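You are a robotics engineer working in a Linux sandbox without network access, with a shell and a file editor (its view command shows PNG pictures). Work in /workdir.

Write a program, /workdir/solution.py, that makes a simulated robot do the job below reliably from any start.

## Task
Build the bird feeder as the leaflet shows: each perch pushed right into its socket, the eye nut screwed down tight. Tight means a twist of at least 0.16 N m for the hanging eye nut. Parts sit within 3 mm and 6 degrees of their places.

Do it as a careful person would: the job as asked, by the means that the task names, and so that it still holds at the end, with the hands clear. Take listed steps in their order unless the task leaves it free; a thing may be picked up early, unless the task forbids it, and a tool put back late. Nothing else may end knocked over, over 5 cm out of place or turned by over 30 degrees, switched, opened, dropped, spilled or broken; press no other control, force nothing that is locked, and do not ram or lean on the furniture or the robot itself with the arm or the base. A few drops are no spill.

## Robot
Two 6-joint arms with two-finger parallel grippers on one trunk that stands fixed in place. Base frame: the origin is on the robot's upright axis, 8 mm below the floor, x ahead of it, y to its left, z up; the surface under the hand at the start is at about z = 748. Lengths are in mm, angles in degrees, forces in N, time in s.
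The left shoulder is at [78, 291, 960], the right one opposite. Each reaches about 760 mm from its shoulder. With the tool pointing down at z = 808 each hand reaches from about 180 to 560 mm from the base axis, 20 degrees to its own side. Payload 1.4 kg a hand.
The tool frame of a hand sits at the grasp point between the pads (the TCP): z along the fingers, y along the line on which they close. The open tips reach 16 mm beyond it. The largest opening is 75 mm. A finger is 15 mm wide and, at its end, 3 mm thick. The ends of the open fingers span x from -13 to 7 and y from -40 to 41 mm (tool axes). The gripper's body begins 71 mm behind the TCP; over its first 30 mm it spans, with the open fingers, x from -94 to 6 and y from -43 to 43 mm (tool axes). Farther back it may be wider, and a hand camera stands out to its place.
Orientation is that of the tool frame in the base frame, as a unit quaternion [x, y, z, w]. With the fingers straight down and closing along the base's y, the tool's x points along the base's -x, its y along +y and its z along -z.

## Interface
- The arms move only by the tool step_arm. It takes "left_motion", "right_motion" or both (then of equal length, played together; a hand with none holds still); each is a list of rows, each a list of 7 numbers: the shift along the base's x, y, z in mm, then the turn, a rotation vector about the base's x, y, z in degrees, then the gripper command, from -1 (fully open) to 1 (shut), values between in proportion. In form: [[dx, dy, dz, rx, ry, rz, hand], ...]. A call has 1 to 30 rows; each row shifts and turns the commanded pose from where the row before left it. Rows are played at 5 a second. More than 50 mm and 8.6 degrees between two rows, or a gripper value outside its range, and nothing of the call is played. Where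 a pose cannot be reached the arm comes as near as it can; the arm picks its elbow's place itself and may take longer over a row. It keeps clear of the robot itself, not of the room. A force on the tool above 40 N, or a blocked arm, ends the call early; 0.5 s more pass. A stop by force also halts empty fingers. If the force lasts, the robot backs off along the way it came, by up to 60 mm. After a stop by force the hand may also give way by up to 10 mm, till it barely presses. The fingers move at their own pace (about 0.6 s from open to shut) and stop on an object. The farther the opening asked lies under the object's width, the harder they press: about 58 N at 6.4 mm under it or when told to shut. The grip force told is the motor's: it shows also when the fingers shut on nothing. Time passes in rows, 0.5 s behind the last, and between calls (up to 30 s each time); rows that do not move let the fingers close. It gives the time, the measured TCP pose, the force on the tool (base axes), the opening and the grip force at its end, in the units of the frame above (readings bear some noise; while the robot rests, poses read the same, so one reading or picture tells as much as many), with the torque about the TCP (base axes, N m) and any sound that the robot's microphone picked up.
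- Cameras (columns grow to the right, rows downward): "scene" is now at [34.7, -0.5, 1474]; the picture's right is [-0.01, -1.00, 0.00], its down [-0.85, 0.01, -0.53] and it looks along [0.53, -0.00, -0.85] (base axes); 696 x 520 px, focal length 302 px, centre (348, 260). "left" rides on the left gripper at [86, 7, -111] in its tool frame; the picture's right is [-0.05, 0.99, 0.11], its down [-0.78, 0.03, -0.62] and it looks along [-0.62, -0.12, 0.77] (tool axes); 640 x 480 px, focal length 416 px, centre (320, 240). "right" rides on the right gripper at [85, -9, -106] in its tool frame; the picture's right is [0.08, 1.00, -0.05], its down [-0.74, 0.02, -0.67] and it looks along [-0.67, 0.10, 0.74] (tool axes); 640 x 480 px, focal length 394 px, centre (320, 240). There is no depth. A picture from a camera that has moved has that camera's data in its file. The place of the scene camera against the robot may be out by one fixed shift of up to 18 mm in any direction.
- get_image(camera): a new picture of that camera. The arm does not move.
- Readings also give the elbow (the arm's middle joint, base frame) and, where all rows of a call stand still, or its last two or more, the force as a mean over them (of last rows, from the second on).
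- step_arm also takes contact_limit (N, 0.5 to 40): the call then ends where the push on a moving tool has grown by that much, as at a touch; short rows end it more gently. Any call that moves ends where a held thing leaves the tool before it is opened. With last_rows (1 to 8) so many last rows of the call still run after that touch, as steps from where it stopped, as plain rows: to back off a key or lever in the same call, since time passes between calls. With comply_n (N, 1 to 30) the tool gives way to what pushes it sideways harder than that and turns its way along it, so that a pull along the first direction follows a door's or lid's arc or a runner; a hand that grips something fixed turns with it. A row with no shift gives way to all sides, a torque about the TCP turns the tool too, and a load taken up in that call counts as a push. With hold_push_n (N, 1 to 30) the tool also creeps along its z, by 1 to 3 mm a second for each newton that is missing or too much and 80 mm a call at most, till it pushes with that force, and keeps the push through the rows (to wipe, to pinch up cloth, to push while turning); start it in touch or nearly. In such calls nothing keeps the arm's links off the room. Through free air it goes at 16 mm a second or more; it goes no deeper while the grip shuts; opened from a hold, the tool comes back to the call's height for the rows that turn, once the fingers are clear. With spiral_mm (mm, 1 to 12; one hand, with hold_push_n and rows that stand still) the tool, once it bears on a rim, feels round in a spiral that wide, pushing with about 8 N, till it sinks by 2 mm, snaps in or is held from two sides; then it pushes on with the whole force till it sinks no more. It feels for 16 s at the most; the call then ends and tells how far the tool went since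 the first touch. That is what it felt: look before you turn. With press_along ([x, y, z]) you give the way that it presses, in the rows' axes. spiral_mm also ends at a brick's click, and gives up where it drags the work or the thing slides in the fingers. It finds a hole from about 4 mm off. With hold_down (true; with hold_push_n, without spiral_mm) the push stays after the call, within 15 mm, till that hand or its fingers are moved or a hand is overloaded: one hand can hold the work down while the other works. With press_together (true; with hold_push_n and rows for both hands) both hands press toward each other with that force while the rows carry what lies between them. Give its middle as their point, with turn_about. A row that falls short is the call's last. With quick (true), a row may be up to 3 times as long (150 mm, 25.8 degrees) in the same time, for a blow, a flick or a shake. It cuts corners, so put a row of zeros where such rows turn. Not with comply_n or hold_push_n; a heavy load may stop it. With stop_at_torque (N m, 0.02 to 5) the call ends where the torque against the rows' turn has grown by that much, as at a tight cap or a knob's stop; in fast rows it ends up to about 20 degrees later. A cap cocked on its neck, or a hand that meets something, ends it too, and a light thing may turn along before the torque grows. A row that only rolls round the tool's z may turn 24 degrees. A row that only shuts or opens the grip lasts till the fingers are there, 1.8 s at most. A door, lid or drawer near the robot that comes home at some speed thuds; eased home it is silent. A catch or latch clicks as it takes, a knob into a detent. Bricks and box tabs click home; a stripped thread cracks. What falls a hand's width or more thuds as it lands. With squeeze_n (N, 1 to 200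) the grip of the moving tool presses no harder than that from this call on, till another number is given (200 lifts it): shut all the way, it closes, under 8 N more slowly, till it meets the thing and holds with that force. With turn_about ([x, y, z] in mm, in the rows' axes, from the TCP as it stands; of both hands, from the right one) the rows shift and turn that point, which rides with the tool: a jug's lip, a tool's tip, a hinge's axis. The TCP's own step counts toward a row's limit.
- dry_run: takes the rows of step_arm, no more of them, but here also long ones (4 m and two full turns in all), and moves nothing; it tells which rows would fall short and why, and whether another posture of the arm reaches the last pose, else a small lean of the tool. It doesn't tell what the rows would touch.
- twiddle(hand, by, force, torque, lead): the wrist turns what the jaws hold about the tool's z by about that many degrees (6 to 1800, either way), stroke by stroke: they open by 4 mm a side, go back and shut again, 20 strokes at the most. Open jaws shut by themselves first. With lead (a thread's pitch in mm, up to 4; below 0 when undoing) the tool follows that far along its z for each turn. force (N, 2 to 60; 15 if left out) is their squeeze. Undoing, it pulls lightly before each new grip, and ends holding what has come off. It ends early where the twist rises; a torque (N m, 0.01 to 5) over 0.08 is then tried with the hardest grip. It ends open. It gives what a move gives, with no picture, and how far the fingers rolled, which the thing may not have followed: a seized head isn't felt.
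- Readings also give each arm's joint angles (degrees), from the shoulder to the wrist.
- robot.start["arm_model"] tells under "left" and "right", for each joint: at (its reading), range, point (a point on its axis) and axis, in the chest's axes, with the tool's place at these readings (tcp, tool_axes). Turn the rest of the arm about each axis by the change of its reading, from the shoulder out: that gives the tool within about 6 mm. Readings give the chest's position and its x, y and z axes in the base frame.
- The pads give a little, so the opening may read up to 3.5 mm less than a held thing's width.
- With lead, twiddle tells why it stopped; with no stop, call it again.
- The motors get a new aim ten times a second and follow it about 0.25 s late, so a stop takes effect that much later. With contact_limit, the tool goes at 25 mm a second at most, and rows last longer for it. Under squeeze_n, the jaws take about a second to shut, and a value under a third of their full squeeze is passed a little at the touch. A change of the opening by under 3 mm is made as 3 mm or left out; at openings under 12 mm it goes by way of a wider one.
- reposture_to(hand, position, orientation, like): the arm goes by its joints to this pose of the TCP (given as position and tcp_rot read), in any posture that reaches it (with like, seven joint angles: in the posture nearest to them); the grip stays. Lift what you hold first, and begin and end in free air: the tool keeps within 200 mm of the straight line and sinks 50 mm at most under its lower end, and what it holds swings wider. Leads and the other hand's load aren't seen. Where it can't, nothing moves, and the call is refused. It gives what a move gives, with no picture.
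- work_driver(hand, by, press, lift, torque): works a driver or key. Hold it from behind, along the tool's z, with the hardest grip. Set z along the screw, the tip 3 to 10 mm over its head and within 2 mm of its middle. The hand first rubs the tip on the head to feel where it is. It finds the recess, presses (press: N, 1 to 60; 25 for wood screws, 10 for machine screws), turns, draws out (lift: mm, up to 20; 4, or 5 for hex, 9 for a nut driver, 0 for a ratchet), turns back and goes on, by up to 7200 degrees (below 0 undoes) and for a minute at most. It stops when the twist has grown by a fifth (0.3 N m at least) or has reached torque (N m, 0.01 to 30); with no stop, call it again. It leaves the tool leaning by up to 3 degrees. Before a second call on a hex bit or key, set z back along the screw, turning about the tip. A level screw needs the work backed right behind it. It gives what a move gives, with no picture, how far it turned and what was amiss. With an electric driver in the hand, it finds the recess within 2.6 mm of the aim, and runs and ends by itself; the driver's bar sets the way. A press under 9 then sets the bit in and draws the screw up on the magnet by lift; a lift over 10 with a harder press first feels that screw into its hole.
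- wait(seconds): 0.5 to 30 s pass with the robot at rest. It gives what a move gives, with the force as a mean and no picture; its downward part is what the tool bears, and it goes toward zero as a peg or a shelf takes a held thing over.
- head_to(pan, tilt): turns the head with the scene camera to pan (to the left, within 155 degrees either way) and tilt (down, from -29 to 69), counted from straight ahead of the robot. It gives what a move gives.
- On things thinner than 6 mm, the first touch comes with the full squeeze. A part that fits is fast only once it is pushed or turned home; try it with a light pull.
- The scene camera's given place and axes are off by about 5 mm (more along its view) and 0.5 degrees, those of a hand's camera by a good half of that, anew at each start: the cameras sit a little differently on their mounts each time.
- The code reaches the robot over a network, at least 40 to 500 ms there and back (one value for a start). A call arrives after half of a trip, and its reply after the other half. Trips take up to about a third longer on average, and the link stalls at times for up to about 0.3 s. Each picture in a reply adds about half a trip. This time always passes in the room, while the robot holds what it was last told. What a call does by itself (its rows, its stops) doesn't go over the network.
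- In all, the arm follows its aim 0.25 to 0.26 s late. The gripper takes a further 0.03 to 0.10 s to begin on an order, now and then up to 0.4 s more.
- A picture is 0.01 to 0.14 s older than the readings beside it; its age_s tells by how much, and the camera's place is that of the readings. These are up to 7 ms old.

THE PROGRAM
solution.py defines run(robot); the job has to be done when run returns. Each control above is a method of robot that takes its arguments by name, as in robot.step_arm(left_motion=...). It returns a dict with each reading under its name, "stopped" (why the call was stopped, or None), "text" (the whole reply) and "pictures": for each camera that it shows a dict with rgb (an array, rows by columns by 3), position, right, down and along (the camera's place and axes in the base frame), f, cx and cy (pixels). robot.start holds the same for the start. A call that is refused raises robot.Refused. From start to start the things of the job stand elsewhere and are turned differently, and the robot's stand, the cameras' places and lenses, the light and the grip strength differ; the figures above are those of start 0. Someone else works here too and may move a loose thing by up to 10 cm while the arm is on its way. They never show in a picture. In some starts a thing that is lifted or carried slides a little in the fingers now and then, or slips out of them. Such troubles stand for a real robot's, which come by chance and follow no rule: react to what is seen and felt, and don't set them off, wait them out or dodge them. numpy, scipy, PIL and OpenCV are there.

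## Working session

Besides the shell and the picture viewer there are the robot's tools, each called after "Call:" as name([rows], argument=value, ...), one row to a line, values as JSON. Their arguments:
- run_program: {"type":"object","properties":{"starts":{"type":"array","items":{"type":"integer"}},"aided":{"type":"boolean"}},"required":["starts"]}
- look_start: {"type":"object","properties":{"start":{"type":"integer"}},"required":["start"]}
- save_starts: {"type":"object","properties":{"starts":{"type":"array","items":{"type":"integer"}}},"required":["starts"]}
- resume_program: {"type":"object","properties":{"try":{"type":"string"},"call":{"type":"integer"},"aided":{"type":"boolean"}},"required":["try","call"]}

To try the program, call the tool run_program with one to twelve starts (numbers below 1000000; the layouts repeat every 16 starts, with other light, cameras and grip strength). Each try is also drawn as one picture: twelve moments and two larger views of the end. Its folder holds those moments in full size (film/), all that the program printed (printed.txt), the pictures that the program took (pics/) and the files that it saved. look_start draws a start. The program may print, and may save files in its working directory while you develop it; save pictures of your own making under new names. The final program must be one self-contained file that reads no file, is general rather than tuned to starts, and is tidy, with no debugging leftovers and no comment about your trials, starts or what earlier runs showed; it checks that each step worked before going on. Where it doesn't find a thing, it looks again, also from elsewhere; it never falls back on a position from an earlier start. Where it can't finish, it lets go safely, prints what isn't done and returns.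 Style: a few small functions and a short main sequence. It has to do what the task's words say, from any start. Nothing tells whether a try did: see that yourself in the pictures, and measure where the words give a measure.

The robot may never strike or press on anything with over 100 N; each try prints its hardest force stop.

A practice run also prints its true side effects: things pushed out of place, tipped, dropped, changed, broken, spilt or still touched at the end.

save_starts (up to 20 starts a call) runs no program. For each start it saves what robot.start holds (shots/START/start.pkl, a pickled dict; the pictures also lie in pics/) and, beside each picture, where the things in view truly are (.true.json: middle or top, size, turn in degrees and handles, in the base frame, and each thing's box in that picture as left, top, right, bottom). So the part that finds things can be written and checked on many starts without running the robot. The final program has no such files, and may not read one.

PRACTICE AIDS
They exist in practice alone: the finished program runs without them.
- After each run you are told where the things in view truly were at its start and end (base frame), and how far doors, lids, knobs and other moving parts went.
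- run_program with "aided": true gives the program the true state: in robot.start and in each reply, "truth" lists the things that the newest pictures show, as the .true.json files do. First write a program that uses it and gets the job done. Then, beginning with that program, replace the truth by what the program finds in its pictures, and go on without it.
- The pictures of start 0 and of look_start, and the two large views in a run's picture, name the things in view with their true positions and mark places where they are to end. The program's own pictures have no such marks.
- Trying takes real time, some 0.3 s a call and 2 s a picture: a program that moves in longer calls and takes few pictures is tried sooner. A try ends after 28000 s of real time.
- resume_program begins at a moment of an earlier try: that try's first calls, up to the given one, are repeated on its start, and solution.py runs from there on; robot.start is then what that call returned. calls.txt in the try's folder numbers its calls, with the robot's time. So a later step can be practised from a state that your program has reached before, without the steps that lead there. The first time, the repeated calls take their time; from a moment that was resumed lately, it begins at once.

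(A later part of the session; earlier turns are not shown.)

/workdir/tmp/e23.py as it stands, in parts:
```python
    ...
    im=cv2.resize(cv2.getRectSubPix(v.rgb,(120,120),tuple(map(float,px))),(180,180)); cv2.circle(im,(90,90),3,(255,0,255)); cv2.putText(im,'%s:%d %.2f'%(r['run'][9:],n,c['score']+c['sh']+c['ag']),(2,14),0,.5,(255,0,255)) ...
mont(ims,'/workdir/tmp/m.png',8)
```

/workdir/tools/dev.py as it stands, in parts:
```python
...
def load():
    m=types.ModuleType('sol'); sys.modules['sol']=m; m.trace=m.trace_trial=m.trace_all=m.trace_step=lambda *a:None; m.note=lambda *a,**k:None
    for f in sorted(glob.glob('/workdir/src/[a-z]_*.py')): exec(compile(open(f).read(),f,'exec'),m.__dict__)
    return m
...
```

```bash
cd /workdir && grep -n "head_to" runs/054_start211/calls.txt | awk '{print $1,$2}' | tr '\n' ';'; echo; grep -n "head_to" runs/054_start206/calls.txt | awk '{print $1,$2}' | tr '\n' ';'; echo; for s in 200 201 202 203 204 205 207 208 209 210; do echo -n "$s: "; grep  "head_to" runs/054_start$s/calls.txt | awk 'NR%3==1{print $1}' | tr '\n' ' '; echo; done; cat > tools/sheet.py <<'EOF'
"""sheet.py run n1 n2 ... [-s scale] [-c cols]: contact sheet of the program's pictures"""
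import sys,glob,cv2,numpy as np
a=sys.argv[1:]; s=0.5; c=4
if '-s' in a: i=a.index('-s'); s=float(a[i+1]); del a[i:i+2]
if '-c' in a: i=a.index('-c'); c=int(a[i+1]); del a[i:i+2]
fs=sorted(glob.glob(f'/workdir/runs/{a[0]}/pics/*.png')); out=[]
for n in a[1:]:
    lo,hi=(n.split('-')*2)[:2]
    for f in fs:
        k=int(f.split('/')[-1].split('_')[0])
        if int(lo)<=k<=int(hi):
            im=cv2.resize(cv2.imread(f),(int(640*s),int(480*s)),interpolation=cv2.INTER_AREA); cv2.putText(im,f.split('/')[-1][:-4],(3,14),0,0.5,(0,255,255),1); out.append(im)
while len(out)%c: out.append(out[0]*0)
cv2.imwrite('/workdir/tmp/m.png',np.vstack([np.hstack(out[i:i+c]) for i in range(0,len(out),c)])); print(len(out))
EOF
cat src/l_detect.py; grep -n "REST" src/*.py; grep -n "def lay" -A22 src/*.py; grep -n "def scatter" -A12 src/*.py
```

```text
3:3 8.2;5:5 16.1;7:7 19.9;207:207 445.2;209:209 450.6;211:211 456.5;229:229 515.2;231:231 520.3;233:233 526.0;258:258 623.0;260:260 626.3;262:262 630.0;281:281 675.5;283:283 680.5;285:285 686.0;446:446 1059.8;448:448 1065.0;450:450 1070.8;534:534 1307.9;536:536 1312.0;538:538 1316.4;545:545 1326.9;547:547 1331.0;549:549 1335.3;556:556 1345.8;558:558 1349.5;560:560 1354.1;567:567 1364.6;569:569 1368.3;571:571 1372.4;578:578 1382.7;580:580 1386.7;582:582 1390.9;
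3:3 8.3;5:5 16.0;7:7 18.6;37:37 69.6;39:39 72.5;41:41 76.3;55:55 110.8;57:57 112.9;59:59 116.3;379:379 734.1;381:381 736.8;383:383 739.9;390:390 748.2;392:392 751.5;394:394 755.1;401:401 763.5;403:403 766.8;405:405 770.0;412:412 779.0;414:414 782.3;416:416 785.7;423:423 794.1;425:425 797.4;427:427 801.0;
200: 3 233 247 466 
201: 3 
202: 3 224 
203: 3 
204: 3 
205: 3 170 765 
207: 3 378 
208: 3 
209: 3 41 
210: 3 41 
# ---------------------------------------------------------------- finding loose parts

# Weights on log RGB that give about 1 for a part against the table, the least that they give, and the range of the
# part's brightness against the table. The clear tubes look bluer than a deep brown table and greener than a pale one.
TINTS = {
    "base": ([(-2, 2, 0)], 0.4, -9, 0.1),
    "roof": ([(-2, 2, 0)], 0.4, -9, 0.1),
    "ring": ([(-2, 2, 0)], 0.4, -9, -0.25),
    "lid": ([(1.6, -1.6, 0)], 0.42, -9, 0),
    "cone": ([(0.7, 1, -1.7)], -0.1, -0.2, 9),
    "tube": ([(-3, -0.4, 3), (-12, 16, -4.5)], 0.3, -0.35, 9),
    "nut": ([(1.2, 1, -2.2)], 0.1, -9, 0.15),
    "perch": ([(0, 0.7, 0.7)], 0, -0.5, 9),
}
REST = box((-30, -24, 24, 30), np.arange(-78, 79, 4), (0, 15.5))
ODDNESS = np.float32([(-6.6, 6.6, 0), (1.65, 1.65, -3.3), (0, 2.3, 0)])


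def over_rest(world, point):
    """Whether a point is over the perches' rest; until that is mapped, any point may be."""
    return world.rest is None or (abs(apply(inv(world.rest), point)) < (30, 85, 99)).all()


def centroid(polygon):
    moments = cv2.moments(polygon)
    return np.array([moments["m10"], moments["m01"]]) / (moments["m00"] + 1e-9)


def overlap(first, second, excused=0):
    common = cv2.intersectConvexConvex(first, second)[0]
    return common / max(cv2.contourArea(first) + cv2.contourArea(second) - common - excused, common + 1e-9)


def remoteness(world, point):
    """A penalty for a place far outside the space in which the parts lay."""
    return max((world.area @ (*point[:2], 1)).max() - 80, 0) / 400


def distinct(found, count):
    """The best of entries that start with a score and a pose, but no two that are much the same."""
    best = []
    for entry in sorted(found, key=lambda entry: -entry[0]):
        if len(best) < count and all(norm(origin(entry[1] - other[1])) > 20 or entry[1][:3, 2] @ other[1][:3, 2] < 0.7 for other in best):
            best.append(entry)
    return best


def barlike(top):
    """For a map of three colours and a mask in 2 mm cells, how well each cell is the middle of a perch along its row."""
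    sides, ends = (norm(cv2.blur(np.gradient(top[..., :3], axis=axis), size), axis=2) for axis, size in enumerate([(11, 1), (1, 3)]))
    sides, ends = (cv2.dilate(edge / (edge + 0.03), np.ones(size)) for edge, size in ((sides, (2, 1)), (ends, (1, 3))))
    edges = [np.roll(sides, shift, (0, 1)) for shift in zip(*grid((-3, 2), (-11, 0, 11)))] + [np.roll(ends, shift, 1) for shift in (-18, 18)]
    return np.prod(edges, 0) ** (1 / 8) * cv2.blur(top[..., 3], (31, 3)) ** 2


class Scan:
    """A view seen as patches that stand out from the table, whose grain is taken out of the picture."""

    def __init__(self, view):
        self.view, self.world, self.camera = view, view.world, view.camera.pose()
        self.plane = np.r_[np.c_[view.focal * np.eye(2), view.centre], [Z]] @ (inv(self.camera) @ self.world.table.pose())[:3, [0, 1, 3]]
        tones, free = np.log(cv2.GaussianBlur(view.rgb.astype(np.float32), (0, 0), 0.8) + 8), self.open_to_sight()
        spots = box(np.arange(200, 800, 7), np.arange(-600, 601, 7), [1])
        spots = spots[(spots @ self.world.area.T).max(1) < 40]
        spots = spots[sample(np.pad(np.float32(free[1:-1, 1:-1]), 1), self.pixels(spots[None]))[0] > 0.9]
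        self.tones = None
        if len(spots) > 60:
            tones -= np.median(sample(tones, self.pixels(spots[None]))[0], 0)
            self.table = norm(np.diff(tones), axis=2) < 0.25
            if self.world.grain is None:
                self.world.grain = self.grain(tones, spots)
            self.tones = tones - self.bare_table(tones, free & self.table & (tones[..., 1] > -0.35))
            self.oddness = np.sqrt(cv2.GaussianBlur(((self.tones @ ODDNESS.T) ** 2).sum(2), (0, 0), 0.8))
            self.backdrop = cv2.dilate(self.wider_than(np.uint8(self.oddness > 0.35), 65), np.ones((3, 3), np.uint8)) > 0

    def pixels(self, spots):
        image = spots @ self.plane.T
        return image[..., :2] / np.maximum(image[..., 2:], 1e-3)

    def grain(self, tones, spots):
        """The direction in which the table's colour changes least."""
        ways = spin(Z, np.arange(0, 180, 0.5))[:, None, :3, 0]
        ahead, behind = (sample(tones, self.pixels(spots + length * ways)) for length in (12, -12))
        return ways[np.minimum(norm(ahead - behind, axis=2), 0.15).mean(1).argmin(), 0]

    def bare_table(self, tones, bare):
        """The table's own colour at each pixel: the mean of the bare table along the grain."""
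        layers = np.dstack([tones, bare]) * bare[..., None]
        total = sum(cv2.warpPerspective(layers, self.plane @ (np.eye(3) + np.outer(length * self.world.grain, Z)) @ inv(self.plane),
                                        bare.shape[::-1]) for length in np.r_[-75:-20:10, 25:80:10])
        return total[..., :3] / (total[..., 3:] + 0.2)

    def hull(self, points):
        return cv2.convexHull(self.view.project(apply(inv(self.camera), points)).clip(-3000, 3000).astype(np.float32))

    def silhouette(self, kind, place):
        return self.hull(apply(place, CLOUDS[kind][CLOUDS[kind][:, 2] < (12 if kind == "base" else 99)] * self.world.scale))

    def filled(self, polygon, growth=0):
        mask = cv2.fillConvexPoly(np.zeros(self.view.rgb.shape[:2], np.uint8), np.rint(polygon).astype(np.int32), 1)
        return cv2.dilate(mask, np.ones((2 * growth + 1,) * 2, np.uint8)) > 0

    def open_to_sight(self, *ignore):
        """The pixels that neither the robot nor a known part covers."""
        outlines = [self.silhouette(part.kind, part.pose()) for part in self.world.parts if part not in ignore]
        outlines += [self.hull(apply(base.shape(), box((-3, 3), (-3, 3), (0, ROD_TOP)))) for base in self.world.stack[:1]]
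        return np.isinf(self.view.robot_depth) & ~np.any([self.filled(outline, 1) for outline in outlines], 0)

    def wider_than(self, cue, width):
        """What is left of a cue where things narrower than so many millimetres are taken out."""
        size = int(width * self.view.focal / (origin(self.camera)[2] - self.world.level)) | 1
        return cv2.morphologyEx(cue, cv2.MORPH_OPEN, np.ones((size, size), np.uint8))

    def likeness(self, kind):
        likeness = (self.tones @ np.float32(TINTS[kind][0]).T).max(2)
        return likeness - self.wider_than(likeness, 12) if kind == "perch" else likeness

    def presence(self, part):
        """How well a part stands out where it is believed to be; None if that can't be seen."""
        polygon = self.silhouette(part.kind, part.pose())
        inside, around = (self.filled(polygon, growth) & self.open_to_sight(part) for growth in (0, 7))
        if self.tones is None or inside.sum() < 0.7 * cv2.contourArea(polygon) + 5 or around.sum() < inside.sum() + 20:
            return None
        return max(np.clip(cue[inside], 0, 1).mean() - np.clip(np.median(cue[around & ~inside]), 0, 1)
                   for cue in (self.likeness(part.kind), self.oddness))

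    def on_plane(self, pixel, height):
        ray = self.camera[:3, :3] @ np.r_[(pixel - self.view.centre) / self.view.focal, 1]
        return origin(self.camera) + ray * (self.world.level + height - origin(self.camera)[2]) / min(ray[2], -1e-3)

    def patches(self, kind):
        """The outlines and the strength of patches that have about a part's colour and size and lie on the table."""
        likeness, free, (_, least, darkest, brightest) = self.likeness(kind), self.open_to_sight(), TINTS[kind]
        cues = likeness, likeness * ~self.backdrop, self.oddness, self.oddness * ~self.backdrop
        for mask in [cue > level for cue in cues for level in (0.25, 0.37, 0.55, 0.8, 1.1)]:
            for contour in cv2.findContours(np.uint8(mask & free), cv2.RETR_LIST, cv2.CHAIN_APPROX_SIMPLE)[0]:
                if cv2.contourArea(contour, oriented=True) > -12:
                    continue
                polygon = cv2.convexHull(np.float32(contour + [(0.5, 0), (-0.5, 0), (0, 0.5), (0, -0.5)]).reshape(-1, 2))
                spot = self.on_plane(centroid(polygon), 15)
                expected = self.silhouette(kind, pose(spot - 15 * Z) @ stances(self.world, kind)[0])
                if 180 < spot[0] < 900 and abs(spot[1]) < 700 and 0.35 < cv2.contourArea(polygon) / (cv2.contourArea(expected) + 1) < 2.2:
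                    inside, around = self.filled(polygon), self.filled(polygon, 6) & ~self.filled(polygon, 2)
                    strength = min(likeness[inside].mean(), 1)
                    if (strength > least and darkest < np.median(self.tones[inside, 1]) < brightest
                            and free[inside].mean() > 0.8 and self.table[around].mean() > 0.4):
                        yield polygon, strength

    def stances(self, kind):
        """Parts are taken to have fallen over only once the work has begun."""
        return stances(self.world, kind)[:None if self.world.stack else 1]

    def covers(self, kind, polygon):
        """Poses in which a part lies centred on a patch."""
        lift = (REST_HEIGHT - 4) * (kind == "perch" and over_rest(self.world, self.on_plane(centroid(polygon), REST_HEIGHT)))
        for stance in self.stances(kind):
            height = apply(stance, CLOUDS[kind])[:, 2].clip(0, 58).mean() + lift
            spot = self.on_plane(centroid(polygon), height)
            for yaw in range(0, 360, 15) if stance[2, 2] < 0.7 else range(0, 180, {"ring": 10, "perch": 5}.get(kind, 180)):
                place = pose(spot + (lift - height) * Z, yaw * Z) @ stance
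                yield pose(spot - self.on_plane(centroid(self.silhouette(kind, place)), height)) @ place

    def completed(self, kind, polygon, place):
        """The best overlap with a patch, and the pose for it, if the rest of the part may lie where it can't be made out."""
        blind, trials = (self.backdrop | ~self.open_to_sight()) & ~self.filled(polygon), []
        for shifted in pose(box(range(-14, 15, 7), range(-14, 15, 7), [0])) @ place:
            silhouette = self.silhouette(kind, shifted)
            trials.append((overlap(polygon, silhouette, 0.7 * np.count_nonzero(blind & self.filled(silhouette))), shifted))
        return max(trials, key=lambda trial: trial[0])

    def candidates(self, kind):
        """For the best patches, a score and the pose in which a part covers them best."""
        found, best = [], distinct(self.bars(), 8) if kind == "perch" and self.world.stack else []
        for polygon, strength in self.patches(kind):
            bonus = (0.5 if kind == "perch" else 0.3) * strength
            for place in self.covers(kind, polygon):
                found.append((overlap(polygon, self.silhouette(kind, place)) + bonus, place, bonus, polygon))
        for _, place, bonus, polygon in distinct([entry for entry in found if entry[0] > 0.65], 6 * len(self.stances(kind))):
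            score, place = self.completed(kind, polygon, place)
            best.append((score + bonus, place))
        return best

    @cached_property
    def wooden(self):
        return (self.view.rgb[..., 0] > 1.4 * self.view.rgb[..., 2]) & (self.tones[..., 1] > -0.5)

    def bars(self):
        """Scores and poses for a fallen perch, from views of the table from above that are turned every way."""
        clear = self.open_to_sight() & ~self.filled(self.hull(apply(self.world.rest, REST)))
        layers = np.dstack([self.tones @ EDGE_COLOURS.T, self.wooden & clear])
        for yaw in range(0, 180, 6):
            chart = (pose(450 * X, yaw * Z) @ pose((-500, -500, 0)))[[0, 1, 3]][:, [0, 1, 3]] * (2, 2, 1)
            scores = barlike(cv2.warpPerspective(layers, inv(self.plane @ chart), (500, 500)))
            for _ in range(3):
                _, score, _, cell = cv2.minMaxLoc(scores)
                spot = self.on_plane(self.pixels(chart @ (*cell, 1)), 4)
                cv2.circle(scores, cell, 15, 0, -1)
                yield score - remoteness(self.world, spot), pose(spot, yaw * Z)

    def credit(self, perch):
        """How much like a perch, and unlike a rail of their rest, the place looks to which one has been fitted."""
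        place, local = perch.pose(), inv(self.world.rest) @ perch.pose()
        on_rail = abs(local[1, 0]) > 0.97 and (abs(origin(local)) < (45, 90, 99)).all()
        wooden = self.wooden[self.filled(self.silhouette("perch", place))].mean()
        return (agreement(self.view, perch, self.view.edges(perch)) + min(2 * (self.presence(perch) or 0), 0.5)
                + min(wooden - 0.75, 0) - remoteness(self.world, origin(place)) - 0.4 * on_rail)


def in_row(world, place, others):
    """Whether another perch lies beside this place, as they do on their rest."""
    return any(abs(local[0, 0]) > 0.94 and abs(local[0, 3]) < 20 and abs(abs(local[1, 3]) - 36) < 8
               for local in [inv(place) @ other for other in others + [perch.pose() for perch in world.loose("perch")]])


def sighted(view, part, place):
    """Tells the belief that a part lies on the table in the direction in which a camera sees this place."""
    part.lay(place, 4)
    part.scatter(100)
    ray = unit(apply(inv(place), origin(view.camera.pose())))
    view.world.belief.tighten(relative_jacobian(view, part)[:3], (np.eye(3) - np.outer(ray, ray)) / 12)


def detect(view, part, standard):
    """Searches a picture for a missing part. It is taken to be at the best patch, if that is up to the standard."""
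    world, scan, trials = view.world, Scan(view), []
    before, candidates = world.belief.state(), scan.candidates(part.kind) if scan.tones is not None else []
    for score, place in candidates:
        lone = part.kind == "perch" and not in_row(world, place, [other for _, other in candidates])
        sighted(view, part, place)
        world.parts.append(part)
        share = fit(view, part) or 0
        score = scan.credit(part) if share and part.kind == "perch" and world.stack else score - 0.3 * lone
        trials.append((score + share, part.nominal, world.belief.state()))
        trace_trial(view, part, score, share)
        world.parts.remove(part)
        world.belief.restore(before)
    score, part.nominal, state = max(trials, key=lambda trial: trial[0], default=(0, part.nominal, None))
    if score > standard + 0.4 * (view.camera is world.head and len(scan.stances(part.kind)) > 1):
        world.belief.restore(state)
        part.scatter(3, 6)
        world.missing.remove(part)
        world.parts.append(part)
        note("found", part.kind, score, origin(part.pose()))


src/b_shapes.py:73:REST_HEIGHT = 15.7
src/c_belief.py:96:            height, askew = REST_HEIGHT if place[2, 3] > world.level + 9 else 4, 1 + 4 * (world.retries in (2, 4))
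src/l_detect.py:15:REST = box((-30, -24, 24, 30), np.arange(-78, 79, 4), (0, 15.5))
src/l_detect.py:155:        lift = (REST_HEIGHT - 4) * (kind == "perch" and over_rest(self.world, self.on_plane(centroid(polygon), REST_HEIGHT)))
src/l_detect.py:189:        clear = self.open_to_sight() & ~self.filled(self.hull(apply(self.world.rest, REST)))
src/m_survey.py:58:    world.fixtures = np.vstack([PLATFORM, apply(frame, fence), apply(world.rest, REST)])
src/c_belief.py:91:    def lay(self, place, doubt):
src/c_belief.py-92-        """The part now lies at about this place: on the table or, for a perch, perhaps on its rest."""
src/c_belief.py-93-        world, steady = self.world, abs(place[2, 2]) > 0.98 or self.kind == "nut"
src/c_belief.py-94-        spread = [0.03] * 6 if steady else (1, 1, 1, 3, 3, 3 + 7 * (self.kind == "ring"))
src/c_belief.py-95-        if self.kind == "perch":
src/c_belief.py-96-            height, askew = REST_HEIGHT if place[2, 3] > world.level + 9 else 4, 1 + 4 * (world.retries in (2, 4))
src/c_belief.py-97-            place = pose(np.r_[place[:2, 3], world.level + height * world.scale], azimuth(place[:3, 0]) * Z)
src/c_belief.py-98-            spread = (10, 0, 0.7 * askew, 0, askew, 0)
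src/c_belief.py-99-        self.put(world.table, place, spread)
src/c_belief.py-100-        self.scatter(doubt, 2 * doubt)
src/c_belief.py-101-
src/c_belief.py-102-
src/c_belief.py:85:    def scatter(self, shift, turn=0):
src/c_belief.py-86-        """Adds the doubt that the part has shifted along the table and, if that shows, turned on it."""
src/c_belief.py-87-        up = np.outer(self.pose()[2, :3], self.pose()[2, :3])
src/c_belief.py-88-        turn *= self.kind in ("ring", "perch") or up[2, 2] < 0.98
src/c_belief.py-89-        self.belief.cov[np.ix_(self.index, self.index)] += block_diag(shift ** 2 * (np.eye(3) - up), turn ** 2 * up)
src/c_belief.py-90-
src/c_belief.py-91-    def lay(self, place, doubt):
src/c_belief.py-92-        """The part now lies at about this place: on the table or, for a perch, perhaps on its rest."""
src/c_belief.py-93-        world, steady = self.world, abs(place[2, 2]) > 0.98 or self.kind == "nut"
src/c_belief.py-94-        spread = [0.03] * 6 if steady else (1, 1, 1, 3, 3, 3 + 7 * (self.kind == "ring"))
src/c_belief.py-95-        if self.kind == "perch":
src/c_belief.py-96-            height, askew = REST_HEIGHT if place[2, 3] > world.level + 9 else 4, 1 + 4 * (world.retries in (2, 4))
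src/c_belief.py-97-            place = pose(np.r_[place[:2, 3], world.level + height * world.scale], azimuth(place[:3, 0]) * Z)
```

```bash
cd /workdir && ls runs/054_start211/pics/*.png | sed 's/.*\///; s/.png//' | awk -F_ '$1>=395' | tr '\n' ' '; python tools/sheet.py 054_start211 415-470 -s 0.42 -c 6
```

```text
396_right 399_right 408_right 409_left 417_right 418_left 420_right 421_left 425_right 426_left 430_right 431_left 437_left 438_right 440_left 442_left 450_left 451_right 458_left 459_right 463_left 464_right 466_left 467_right 470_left 471_right 477_left 478_right 482_left 483_right 489_left 490_right 492_left 499_scene 501_scene 503_scene 505_left 507_left 509_left 514_left 517_left 524_left 525_right 527_left 528_right 530_right 532_right 536_left 537_right 540_left 541_right 545_left 546_right 551_left 552_right 566_left 569_right 572_right 580_right 585_right 590_scene 592_scene 594_scene 601_scene 603_scene 605_scene 612_scene 614_scene 616_scene 623_scene 625_scene 627_scene 634_scene 636_scene 638_scene 24
```

View /workdir/tmp/m.png

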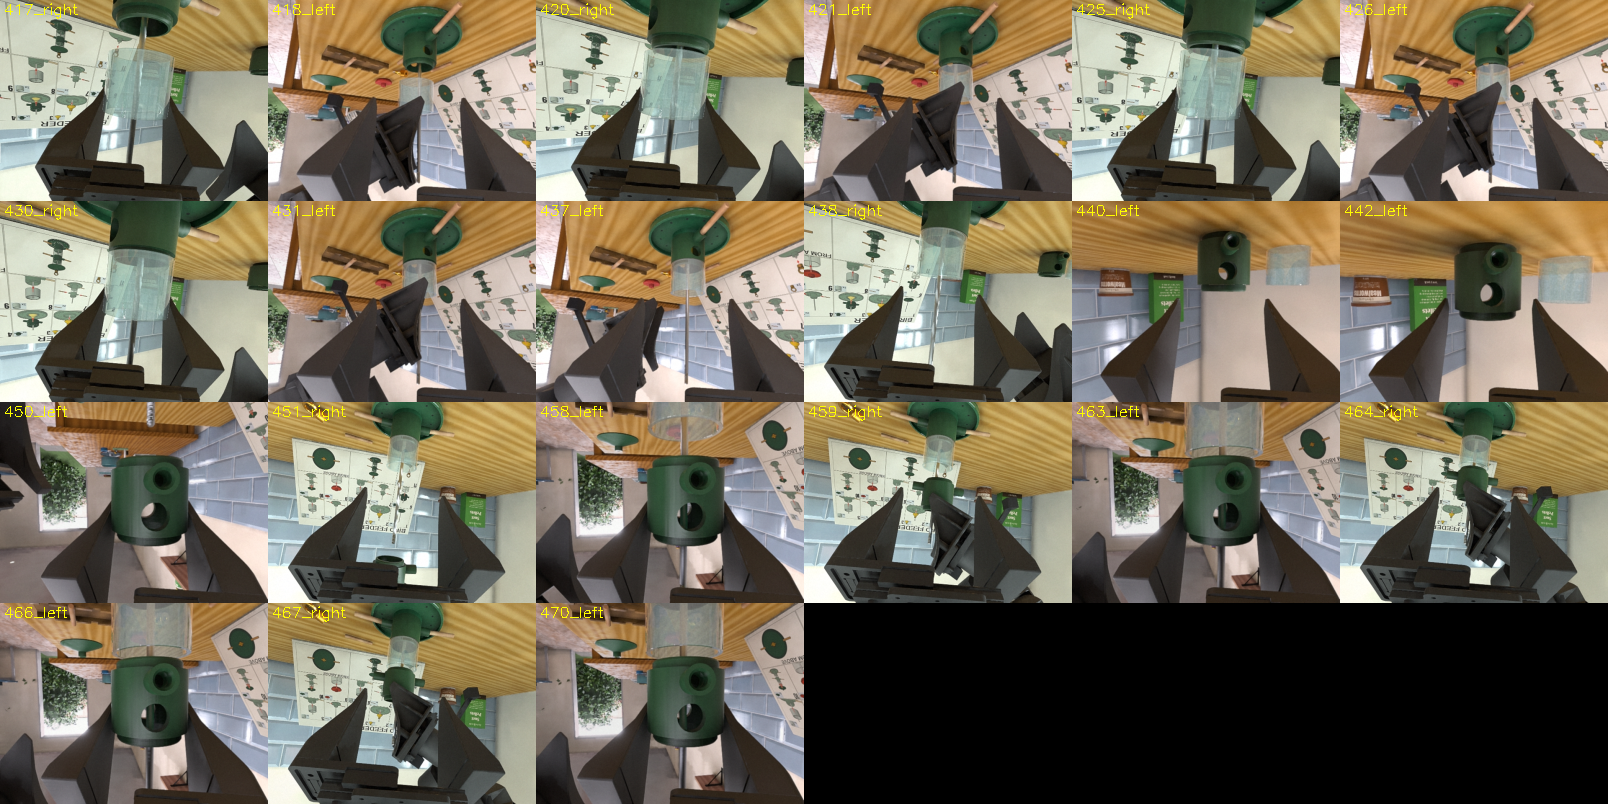

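```bash
cd /workdir && ls runs/054_start211/pics/*scene.png | sed 's/.*\///; s/_scene.png//' | tr '\n' ' '; cat > tmp/crop.py <<'EOF'
import sys,glob,json,cv2,numpy as np
run=sys.argv[1]; P=np.array(eval(sys.argv[2]),float); R=int(sys.argv[3]); out=[]
for n in sys.argv[4:]:
    f=glob.glob(f'/workdir/runs/{run}/pics/{int(n):03d}_*.png')[-1]; j=json.load(open(f[:-3]+'json'))
    if not out: print(j)
    g=lambda *k:[j[x] for x in k if x in j][0]
    v=P-np.array(g('position','camera_position')); z=v@g('along','looks_along'); u=g('cx')+g('f')*(v@g('right'))/z; w=g('cy')+g('f')*(v@g('down'))/z
    im=cv2.resize(cv2.getRectSubPix(cv2.imread(f),(2*R,2*R),(u,w)),(400,400),interpolation=cv2.INTER_CUBIC); cv2.putText(im,n,(3,14),0,0.5,(0,255,255),1); out.append(im)
c=min(4,len(out))
while len(out)%c: out.append(out[0]*0)
cv2.imwrite('/workdir/tmp/m.png',np.vstack([np.hstack(out[i:i+c]) for i in range(0,len(out),c)]))
EOF
cat runs/054_start211/pics/000_scene.json
```

```text
000 005 008 010 246 248 250 270 272 274 302 304 306 326 328 330 499 501 503 590 592 594 601 603 605 612 614 616 623 625 627 634 636 638 {"position": [40.2, 0.4, 1479.9], "right": [0.0043, -1.0, 0.0], "down": [-0.8054, -0.0034, -0.5927], "along": [0.5927, 0.0025, -0.8054], "f": 290.7, "cx": 348.0, "cy": 260.0, "age_s": 0.087}
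```

```bash
cd /workdir && python tmp/crop.py 054_start211 "(550,-110,750)" 95 5 246 270 302 326 499 590 601
```

```text
{'position': [37.2, 0.1, 1476.5], 'right': [0.001, -1.0, 0.0], 'down': [-0.8285, -0.0008, -0.56], 'along': [0.56, 0.0006, -0.8285], 'f': 290.7, 'cx': 348.0, 'cy': 260.0, 'age_s': 0.096}
```

View /workdir/tmp/m.png

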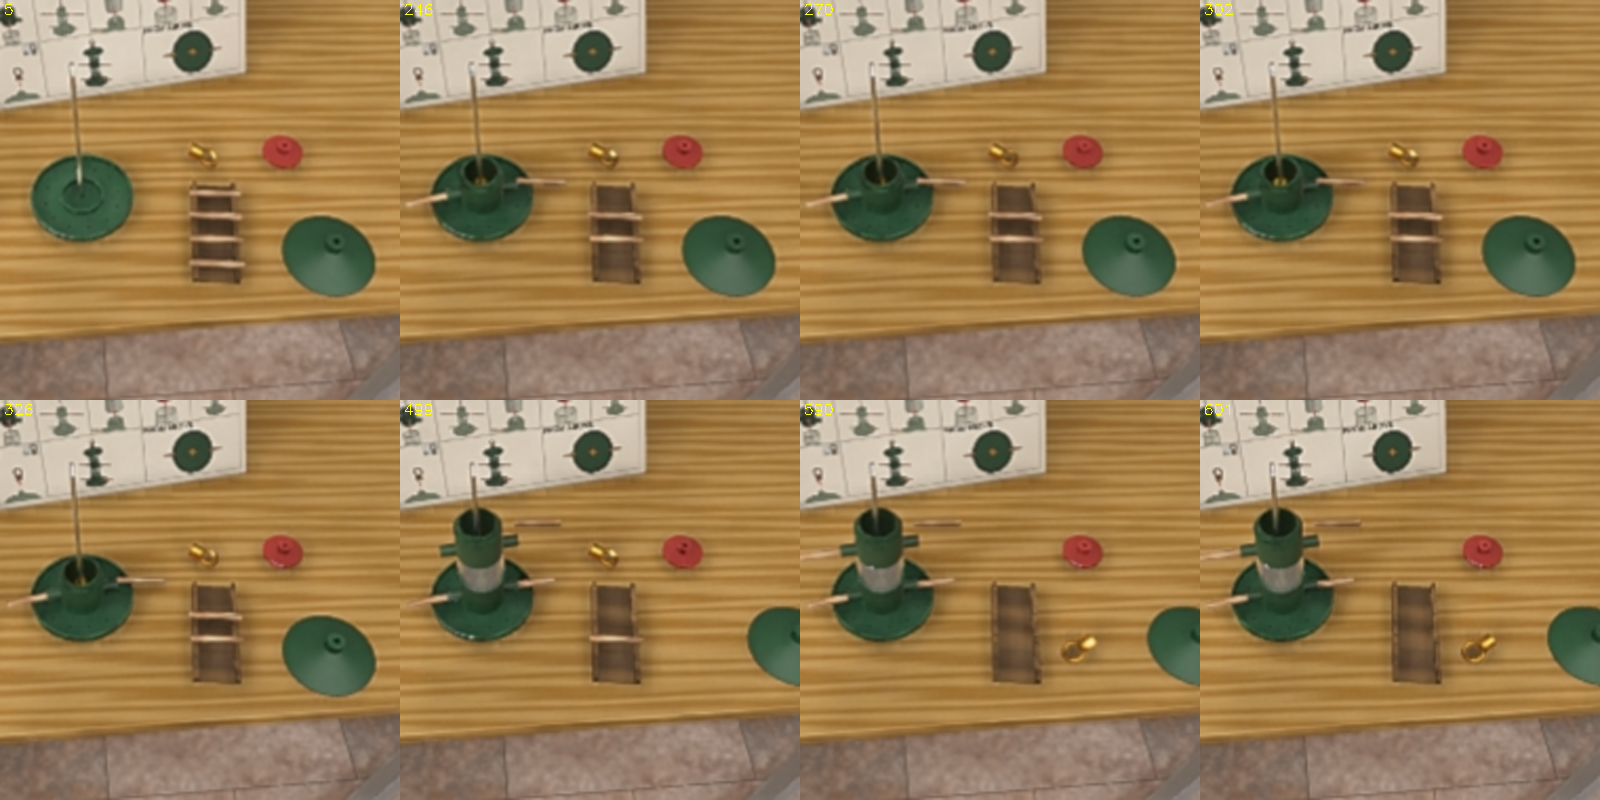

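```bash
cd /workdir && sed -n 430,447p runs/054_start211/calls.txt | tr '\n' ';'; python tools/sheet.py 054_start211 489-492 505-509 -s 0.5 -c 3; cp tmp/m.png tmp/m1.png;  ls runs/054_start206/pics/*.png | sed 's/.*\///; s/.png//' | awk -F_ '$1>=340' | tr '\n' ' '
```

```text
430 1020.2 s step_arm;431 1020.4 s get_image;432 1020.7 s get_image;433 1025.9 s step_arm;434 1027.2 s step_arm;435 1028.6 s step_arm;436 1029.9 s step_arm;437 1032.0 s step_arm;438 1032.2 s get_image;439 1032.5 s get_image;440 1039.8 s step_arm;441 1040.1 s get_image;442 1047.0 s step_arm;443 1048.7 s step_arm;444 1053.0 s step_arm;445 1058.3 s step_arm;446 1059.8 s head_to;447 1060.0 s get_image;6
342_left 343_right 347_left 348_right 355_left 356_right 358_right 360_right 369_right 370_left 372_right 373_left 375_left 377_left 380_right 381_left 384_right 385_left 388_right 389_left 392_right 393_left 397_right 398_left 402_right 403_left 418_right 424_scene 426_scene 428_scene 435_scene 437_scene 439_scene 446_scene 448_scene 450_scene 457_scene 459_scene 461_scene 468_scene 470_scene 472_scene 
```

View /workdir/tmp/m1.png

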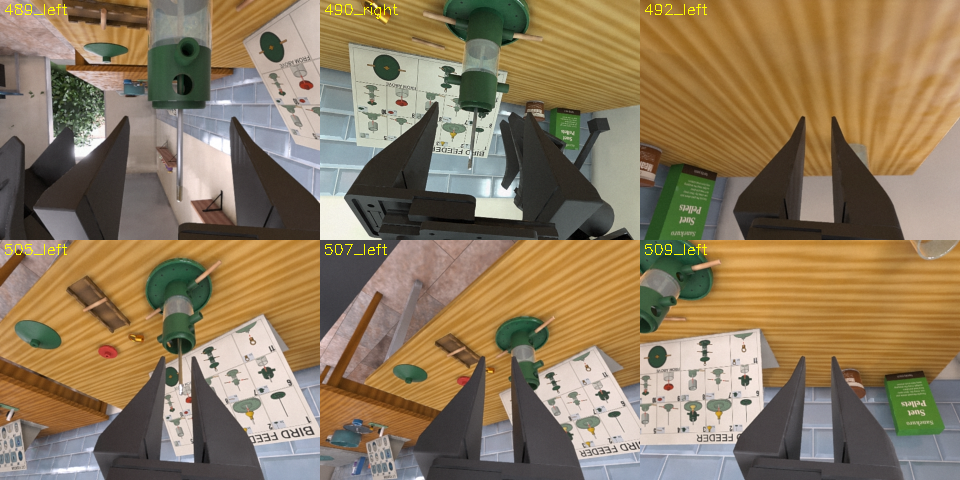

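```bash
cd /workdir && python tools/sheet.py 054_start211 214-244 252-268 276-300 308-324 -s 0.42 -c 6; sed -n 176,207p runs/054_start211/calls.txt | cut -d' ' -f1,2,4 | tr '\n' ';'
```

```text
30
176 373.4 step_arm;177 373.6 get_image;178 379.0 step_arm;179 379.2 get_image;180 383.1 step_arm;181 386.6 step_arm;182 388.9 step_arm;183 389.1 get_image;184 389.4 get_image;185 395.0 step_arm;186 398.8 step_arm;187 399.0 get_image;188 399.3 get_image;189 404.8 step_arm;190 405.0 get_image;191 405.3 get_image;192 410.5 step_arm;193 414.2 step_arm;194 414.4 get_image;195 414.7 get_image;196 420.1 step_arm;197 420.6 step_arm;198 421.6 reposture_to;199 422.5 reposture_to;200 424.2 step_arm;201 425.7 step_arm;202 427.8 step_arm;203 429.1 step_arm;204 431.3 step_arm;205 436.9 step_arm;206 443.6 step_arm;207 445.2 head_to;
```

View /workdir/tmp/m.png

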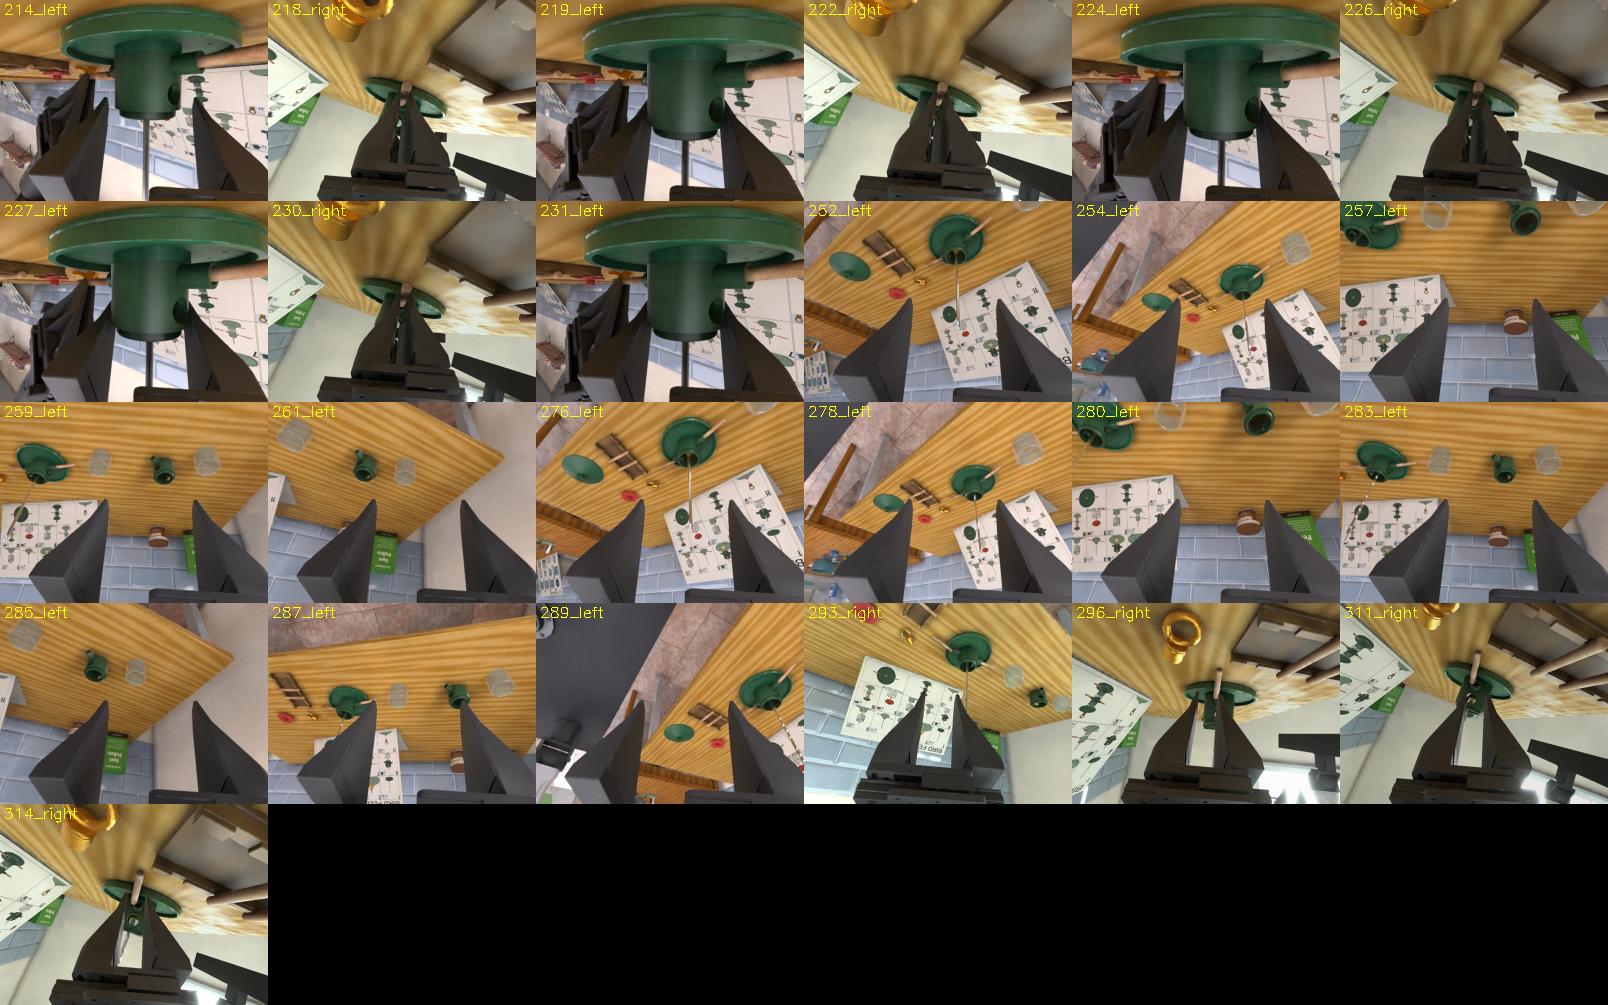

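```bash
cd /workdir && cat src/g_motion.py
```

```text
# ---------------------------------------------------------------- moving

def obstacles(world, arm, ignore=()):
    """Points on everything that an arm has to keep clear of."""
    other = world.other(arm)
    clouds = [part.cloud() for part in world.parts if part is not arm.load and part not in ignore]
    if other not in ignore:
        clouds += [apply(frame, hull.cloud) for hull, frame in other.pieces(other.joints, other.opening)]
    return np.vstack(clouds + [world.fixtures])


def clearance(world, arm, joints, points, opening=None):
    """The least distance of an arm from the points and the table, for each row of joint angles.

    Given the opening for a grip, the load is left out, and the fingertips need hardly any room over the table."""
    pieces = arm.pieces(joints, arm.opening if opening is None else opening)
    if opening is None and arm.load:
        pieces.append((LOADS[arm.load.kind], pieces[4][1] @ arm.load.local()))
    if opening is None and arm.grip and abs(arm.grip - arm.opening) > 5:
        pieces += arm.pieces(joints, arm.grip)[:4]
    heights = np.array([apply(frames, hull.corners)[..., 2].min(1) - world.level for hull, frames in pieces])
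    heights[:2] *= 1 if opening is None else 20
    outward = (spin(Z, -joints[:, 0]) @ link_frames(np.eye(4), joints)[4])[:, 0, 3]
    return np.min([*(hull.distance(frames, points) for hull, frames in pieces), *heights, outward - 70], 0)


def joint_line(start, goal, step=2.5):
    return np.linspace(start, goal, int(abs((goal - start) * (1, 1, 1, 0.6, 0.5, 0.4)).max() / step) + 2)


def find_path(world, arm, goal, margin=25):
    """Joint waypoints to the goal that keep a margin, as far as both ends allow it."""
    points, ends = obstacles(world, arm), np.array([arm.joints, goal])
    tight = np.minimum(clearance(world, arm, ends, points) - 3, margin)

    def free(start, end):
        line = joint_line(start, end)
        needed = np.minimum((tight + 0.8 * abs(line[:, None] - ends).max(2)).min(1), margin)
        return (clearance(world, arm, line, points) >= needed).all()

    if free(*ends):
        return [arm.joints, goal]
    trees = [[[end]] for end in ends]
    for attempt in range(400):
        near, far = trees[attempt % 2], trees[1 - attempt % 2]
        route = near[world.rng.integers(len(near))] if attempt > 20 else near[0]
        lean = np.array([0, -12, 0, 0, 0, 0]) + world.rng.uniform(-0.05, 0.25, (8, 1)) * (far[0][0] - route[-1])
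        steps = world.rng.uniform(0.3, 1.2) * (lean + world.rng.normal(size=(8, 6)) * (10, 12, 15, 15, 12, 12))
        vias = np.clip(route[-1] + steps, *JOINT_LIMITS)
        via = vias[clearance(world, arm, vias, points).argmax()]
        if free(route[-1], via):
            near.append(route + [via])
            for rest in sorted(far, key=lambda rest: norm(rest[-1] - via))[:2]:
                if free(via, rest[-1]):
                    path = near[-1] + rest[::-1]
                    for i in range(len(path) - 2, 0, -1):
                        if free(path[i - 1], path[i + 1]):
                            del path[i]
                    return path[::-1] if attempt % 2 else path
    return None


def rows_to(arm, commands):
    """step_arm rows through joint commands, and the aim they end at. They are rounded as the robot rounds them."""
    rows, aim = [], arm.aim
    for goal in link_frames(arm.mount, commands)[-1]:
        step = difference(goal, aim)
        rows.append(np.r_[step[:3].round(1), step[3:].round(2), 1 - 2 * arm.grip / WIDE_OPEN].tolist())
        aim = nudged(aim, np.array(rows[-1][:6]))
    return rows, aim


def compose(commands, forces):
    """Rows and final aim for each arm that goes through joint commands while its force goes over to a given one."""
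    lines, counts = {}, 1
    for arm, joints in commands.items():
        joints = np.vstack([arm.command, joints])
        pushes = np.linspace(arm.force, forces.get(arm, arm.force), len(joints))
        lines[arm] = np.clip(joints + yielding(joints, pushes), *JOINT_LIMITS)
        aims = link_frames(arm.mount, lines[arm])[-1]
        lengths = norm(difference(aims[1:], aims[:-1]).reshape(-1, 2, 3), axis=2)
        counts = np.maximum(counts, (lengths / (46, 8.1)).max(1).astype(int) + 1)
    return {arm: rows_to(arm, subdivided(line, counts)) for arm, line in lines.items()}


def play(world, commands, forces={}, **options):
    """Plays rows of joint commands, for one arm or for both."""
    motions = {}
    for arm, (rows, aim) in compose(commands, forces).items():
        motions[arm.name + "_motion"] = rows
        arm.aim, arm.command, arm.force = aim, commands[arm][-1], forces.get(arm, arm.force) * np.ones(3)
    for first in range(0, len(rows), 30):
        reply = world.call("step_arm", **{key: rows[first:first + 30] for key, rows in motions.items()}, **options)
        if reply["stopped"] or "out of reach" in reply["text"]:
            note("STOPPED", reply["stopped"], [line for line in reply["text"].splitlines() if "out of reach" in line])
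            for arm in commands:
                take_back(arm, motions[arm.name + "_motion"][first:], reply["text"])
            for arm in world.arms:
                take_aim(world, arm, reply["stopped"])
            reason = reply["stopped"] or "out of reach"
            kind = Slip if "left the tool" in reason else Crowded if "other arm" in reason + reply["text"] else Trouble
            raise kind(f"a move ended early ({reason})")
    return reply


def take_back(arm, rows, text):
    """Takes off an arm's aim what was left of its rows, if the reply tells that one of them fell short."""
    last = re.search(r"out of reach.*?row (\d+)", text)
    short = re.search(arm.name + r" hand out of reach.*?short by ([\d.]+) mm", text)
    if last:
        rest = np.array(rows)[int(last[1]) - 1:, :6]
        rest[0] *= min(float(short[1]) / (norm(rest[0, :3]) + 0.1), 1) if short else 0
        for row in rest[::-1]:
            arm.aim = nudged(arm.aim, -row)
        arm.command, arm.force = joint_angles(arm.mount, arm.aim)[0], np.zeros(3)


def take_aim(world, arm, stopped=False):
    """Makes the arm's aim known again by setting it to where the arm is, as a stop does roughly by itself."""
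    joints, here = arm.joints, link_frames(arm.mount, arm.joints)[-1]
    position, turn = origin(here).round(1), Rotation.from_matrix(here[:3, :3]).as_quat().round(3)
    arm.aimless = True
    with suppress(world.robot.Refused):
        world.call("reposture_to", hand=arm.name, position=position.tolist(), orientation=turn.tolist(), like=arm.posture)
        arm.aimless = False
    note("REFUSED" if arm.aimless else "aimed", arm.name)
    if stopped or not arm.aimless:
        arm.aim, arm.command, arm.force = quaternion_pose(position, turn), joints, np.zeros(3)


def bear(world, forces, rows=5, shaken=None):
    """Lets arms push, from where they are, with these forces, or with as much of them as the robot allows."""
    while True:
        commands = {arm: np.linspace(arm.command, arm.joints + arm.lag.predict(arm.joints, 0), rows + 1)[1:] for arm in forces}
        if shaken:
            commands[shaken] += tremor(rows)
        if max(norm(force) for force in forces.values()) < 2.5:
            return play(world, commands, forces)
        trial = world.robot.dry_run(**{arm.name + "_motion": plan[0] for arm, plan in compose(commands, forces).items()})
        if "short by" not in trial["text"]:
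            with suppress(Crowded):
                return play(world, commands, forces)
        note("DRY", trial["text"][:60])
        forces = {arm: 0.8 * force for arm, force in forces.items()}


def set_jaws(world, arm, opening, **options):
    arm.grip = opening
    play(world, {arm: np.tile(arm.command, (2, 1))}, **options)


def paced(arm, line, pace, turn):
    """Thins a dense line of joint angles out to rows of at most that shift and turn, which start and end gently."""
    tools = link_frames(arm.mount, line)[-1]
    steps = difference(tools[1:], tools[:-1])
    progress = np.r_[0, np.cumsum(np.maximum(norm(steps[:, :3], axis=1) / pace, norm(steps[:, 3:], axis=1) / turn))]
    count = int(progress[-1] + 2)
    speeds = np.minimum(np.minimum(np.arange(count), np.arange(count)[::-1]) + 1, 2)
    where = np.cumsum(speeds) / speeds.sum() * progress[-1]
    return np.transpose([np.interp(where, progress, angles) for angles in line.T])


def led(arm, legs):
    """Commands that lead the joints along legs of rows, ahead of them by their lag, and the last leg's sides."""
    starts = [arm.joints] + [leg[-1] for leg in legs]
    sides = [np.clip((leg[-1] - start) / 0.15, -1, 1) for leg, start in zip(legs, starts)]
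    return np.vstack([leg + arm.lag.predict(leg, side) for leg, side in zip(legs, sides)]), sides[-1]


def move_freely(world, arm, commands, sides, noise):
    """Plays commands that should touch nothing, and learns from where the joints come to rest."""
    play(world, {arm: commands})
    if arm.aimless:
        return take_aim(world, arm)
    miss = difference(*link_frames(arm.mount, np.array([arm.command - arm.lag.predict(arm.joints, sides), arm.joints]))[-1])
    if norm(miss[:3]) > 18 or norm(miss[3:]) > 4:
        note("LAG", miss)
        take_aim(world, arm)
        raise Trouble(f"the {arm.name} arm is held back")
    arm.lag.learn(arm.joints, sides, arm.command - arm.joints, noise)


def travel(world, arm, goal, polite=True):
    """Goes through free air to these joint angles. If polite, an idle arm that is in the way is parked first."""
    if abs(goal - goal.clip(*JOINT_LIMITS)).max() > 2:
        raise Trouble(f"a place is out of the {arm.name} arm's reach")
    path = find_path(world, arm, goal)
    if not path and polite and world.other(arm).grip:
        hover(world, world.other(arm), polite=False)
        path = find_path(world, arm, goal)
    path = path or find_path(world, arm, goal, 12)
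    if not path:
        raise Trouble(f"there is no free way for the {arm.name} arm")
    move_freely(world, arm, *led(arm, [paced(arm, joint_line(*leg), 40, 7.5) for leg in zip(path, path[1:])]), 1)


def straight(arm, tool, pace):
    """Legs of rows that take the tool straight to a true pose, at a pace in mm a row."""
    way = difference(tool, arm.pose())
    shares = np.linspace(0, 1, int(norm(way * (1, 1, 1, 3, 3, 3)) / 30) + 2)[1:, None]
    line = arm.solve(nudged(np.array([arm.pose()] * len(shares)), shares * way))[0]
    rows = paced(arm, np.vstack([arm.joints, line]), pace, 6)
    return np.array_split(rows, min(len(shares), len(rows)))


def glide(world, arm, tool, pace=12):
    """Goes straight to a tool pose, to within a few millimetres. An idle arm that proves to be in the way is parked."""
    if world.other(arm).grip:
        with suppress(Crowded):
            return play(world, {arm: led(arm, straight(arm, tool, pace))[0]})
        hover(world, world.other(arm), polite=False)
    return play(world, {arm: led(arm, straight(arm, tool, pace))[0]})


def tremor(count):
    """Offsets for so many rows that shake the joints loose from their friction, fading toward the end."""
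    sizes = np.minimum(1.05 + 0.16 * np.arange(count), 2.5) * (-1) ** np.arange(count)
    return np.outer(np.r_[0, sizes[1:]][::-1], (0.25, 0.6, -0.45, 0.4, 0.4, 0.3))


def settle(world, arm, tool, tolerance=2, tries=5):
    """Goes straight and exactly to a tool pose, and tells by how much it is still off."""
    if arm.solve(tool)[1] < -2:
        raise Trouble(f"a place is out of the {arm.name} arm's reach")
    for attempt in range(tries):
        line = straight(arm, tool, 8)
        goal = line[-1][-1]
        if norm(origin(tool) - origin(arm.pose())) > 10:
            approach, rest = led(arm, line)[0], np.tile(goal, (11, 1))
        else:
            approach, rest = np.zeros((0, 6)), np.vstack([np.linspace(arm.joints, goal, 5)] + [goal] * 9)
        move_freely(world, arm, np.vstack([approach, rest + arm.lag.predict(goal, 0) + tremor(len(rest))]), 0, 0.28)
        error = norm(origin(tool) - origin(arm.pose()))
        note("settle", difference(tool, arm.pose()))
        if error < tolerance * (1 + attempt / 3):
            break
    return error


def stir(world, arm, way, radius):
    """Shakes the tool round in a spiral across the way that it presses, so that its load finds a hole."""
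    phase = np.linspace(0, 1, 30)
    offsets = spin(way, 900 * phase)[:, :3, :3] @ unit(np.cross(way, X + Z)) * radius * np.sin(np.pi * phase)[:, None]
    play(world, {arm: arm.command + arm.solve(pose(offsets) @ arm.pose())[0] - arm.joints + tremor(30)})


def hover(world, arm, outward=95, radius=220, pitch=20, polite=True):
    """Takes a hand above everything on the table; by default off to its side, where it hides nothing."""
    heading = outward if arm.name == "left" else -outward
    tool = arm.mount @ spin(Z, heading) @ pose((radius, 0, 105)) @ aimed(0, pitch)
    travel(world, arm, joint_angles(arm.mount, tool)[0], polite)


SIGHT = 24


def viewpoints(world, arm, target, points):
    """Free joint angles from which the hand's camera sees the target, with their distances and elevations."""
    heading, distance, elevation = grid(np.arange(-130, 131, 10), (190, 240, 300, 390), (5, 20, 35, 55))
    sight = spin(Y, -SIGHT)[:3, 2]
    tools = pose(target) @ aimed(heading, 90 - SIGHT - elevation) @ slide(sight, -distance) @ pose(-origin(arm.camera_mount))
    joints, room = arm.solve(tools)
    keep = room > 9
    if keep.any():
        keep[keep] = clearance(world, arm, joints[keep], points) > 25
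    return joints[keep], distance[keep], elevation[keep]


def body_cloud(arm, tools):
    """Points on the arm for each of the tool poses."""
    pieces = arm.pieces(arm.solve(np.array(tools))[0], WIDE_OPEN)
    return thinned(np.vstack([apply(frames, hull.cloud).reshape(-1, 3) for hull, frames in pieces]), 20)


def ease(world, arm, stages, points, opening):
    """How roomy each candidate is through all its stages (tool poses): above zero it can be done."""
    joints, room = zip(*(arm.solve(tools) for tools in stages))
    score = np.minimum(np.min(room, 0) - 3 + 0.4 * world.retries, 12)
    for stage in joints:
        good = score > 0
        if good.any():
            score[good] = np.minimum(score[good], clearance(world, arm, stage[good], points, opening))
    return score + 0.02 * np.minimum(np.min(room, 0), 40) * (score > 0)


def in_sight(eyes, target, points):
    """Which of the eyes see the target past all the points."""
    ranges = np.arange(45, 185, 5)
    gaps = cKDTree(points).query(target + unit(eyes - target)[:, None] * ranges[:, None], distance_upper_bound=20)[0]
    return (gaps > 3 + 0.08 * ranges).all(1)


def stand_by(world, arm, target, bearing, keep_out=np.zeros((0, 3))):
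    """Takes an arm to where its camera sees the target across the bearing, and clear of the keep_out points."""
    arm.grip, points = WIDE_OPEN, np.vstack([obstacles(world, arm), keep_out])
    joints, distance, elevation = viewpoints(world, arm, target, points)
    if len(joints):
        eyes = origin(arm.links(joints)[-1] @ arm.camera_mount)
        across = norm(np.cross(unit(eyes - target), spin(Z, bearing)[:3, 0]), axis=1)
        clear = in_sight(eyes, target, np.vstack([obstacles(world, arm, [world.other(arm)]), keep_out]))
        scores = across ** 2 / distance * (1 - abs(elevation - 15) / 80) * (0.1 + clear) * world.whims(len(eyes))
        for i in np.argsort(-scores)[:3]:
            if find_path(world, arm, joints[i]):
                note("stand by", azimuth(target - eyes[i]), distance[i], elevation[i], scores[i] * 200)
                return travel(world, arm, joints[i])
    hover(world, arm)


def make_way(world, arm, keep_out):
    """Parks an arm if it is near the keep_out points."""
    if min(hull.distance(frames, keep_out) for hull, frames in arm.pieces(arm.joints[None], arm.opening)) < 40:
        hover(world, arm)
```

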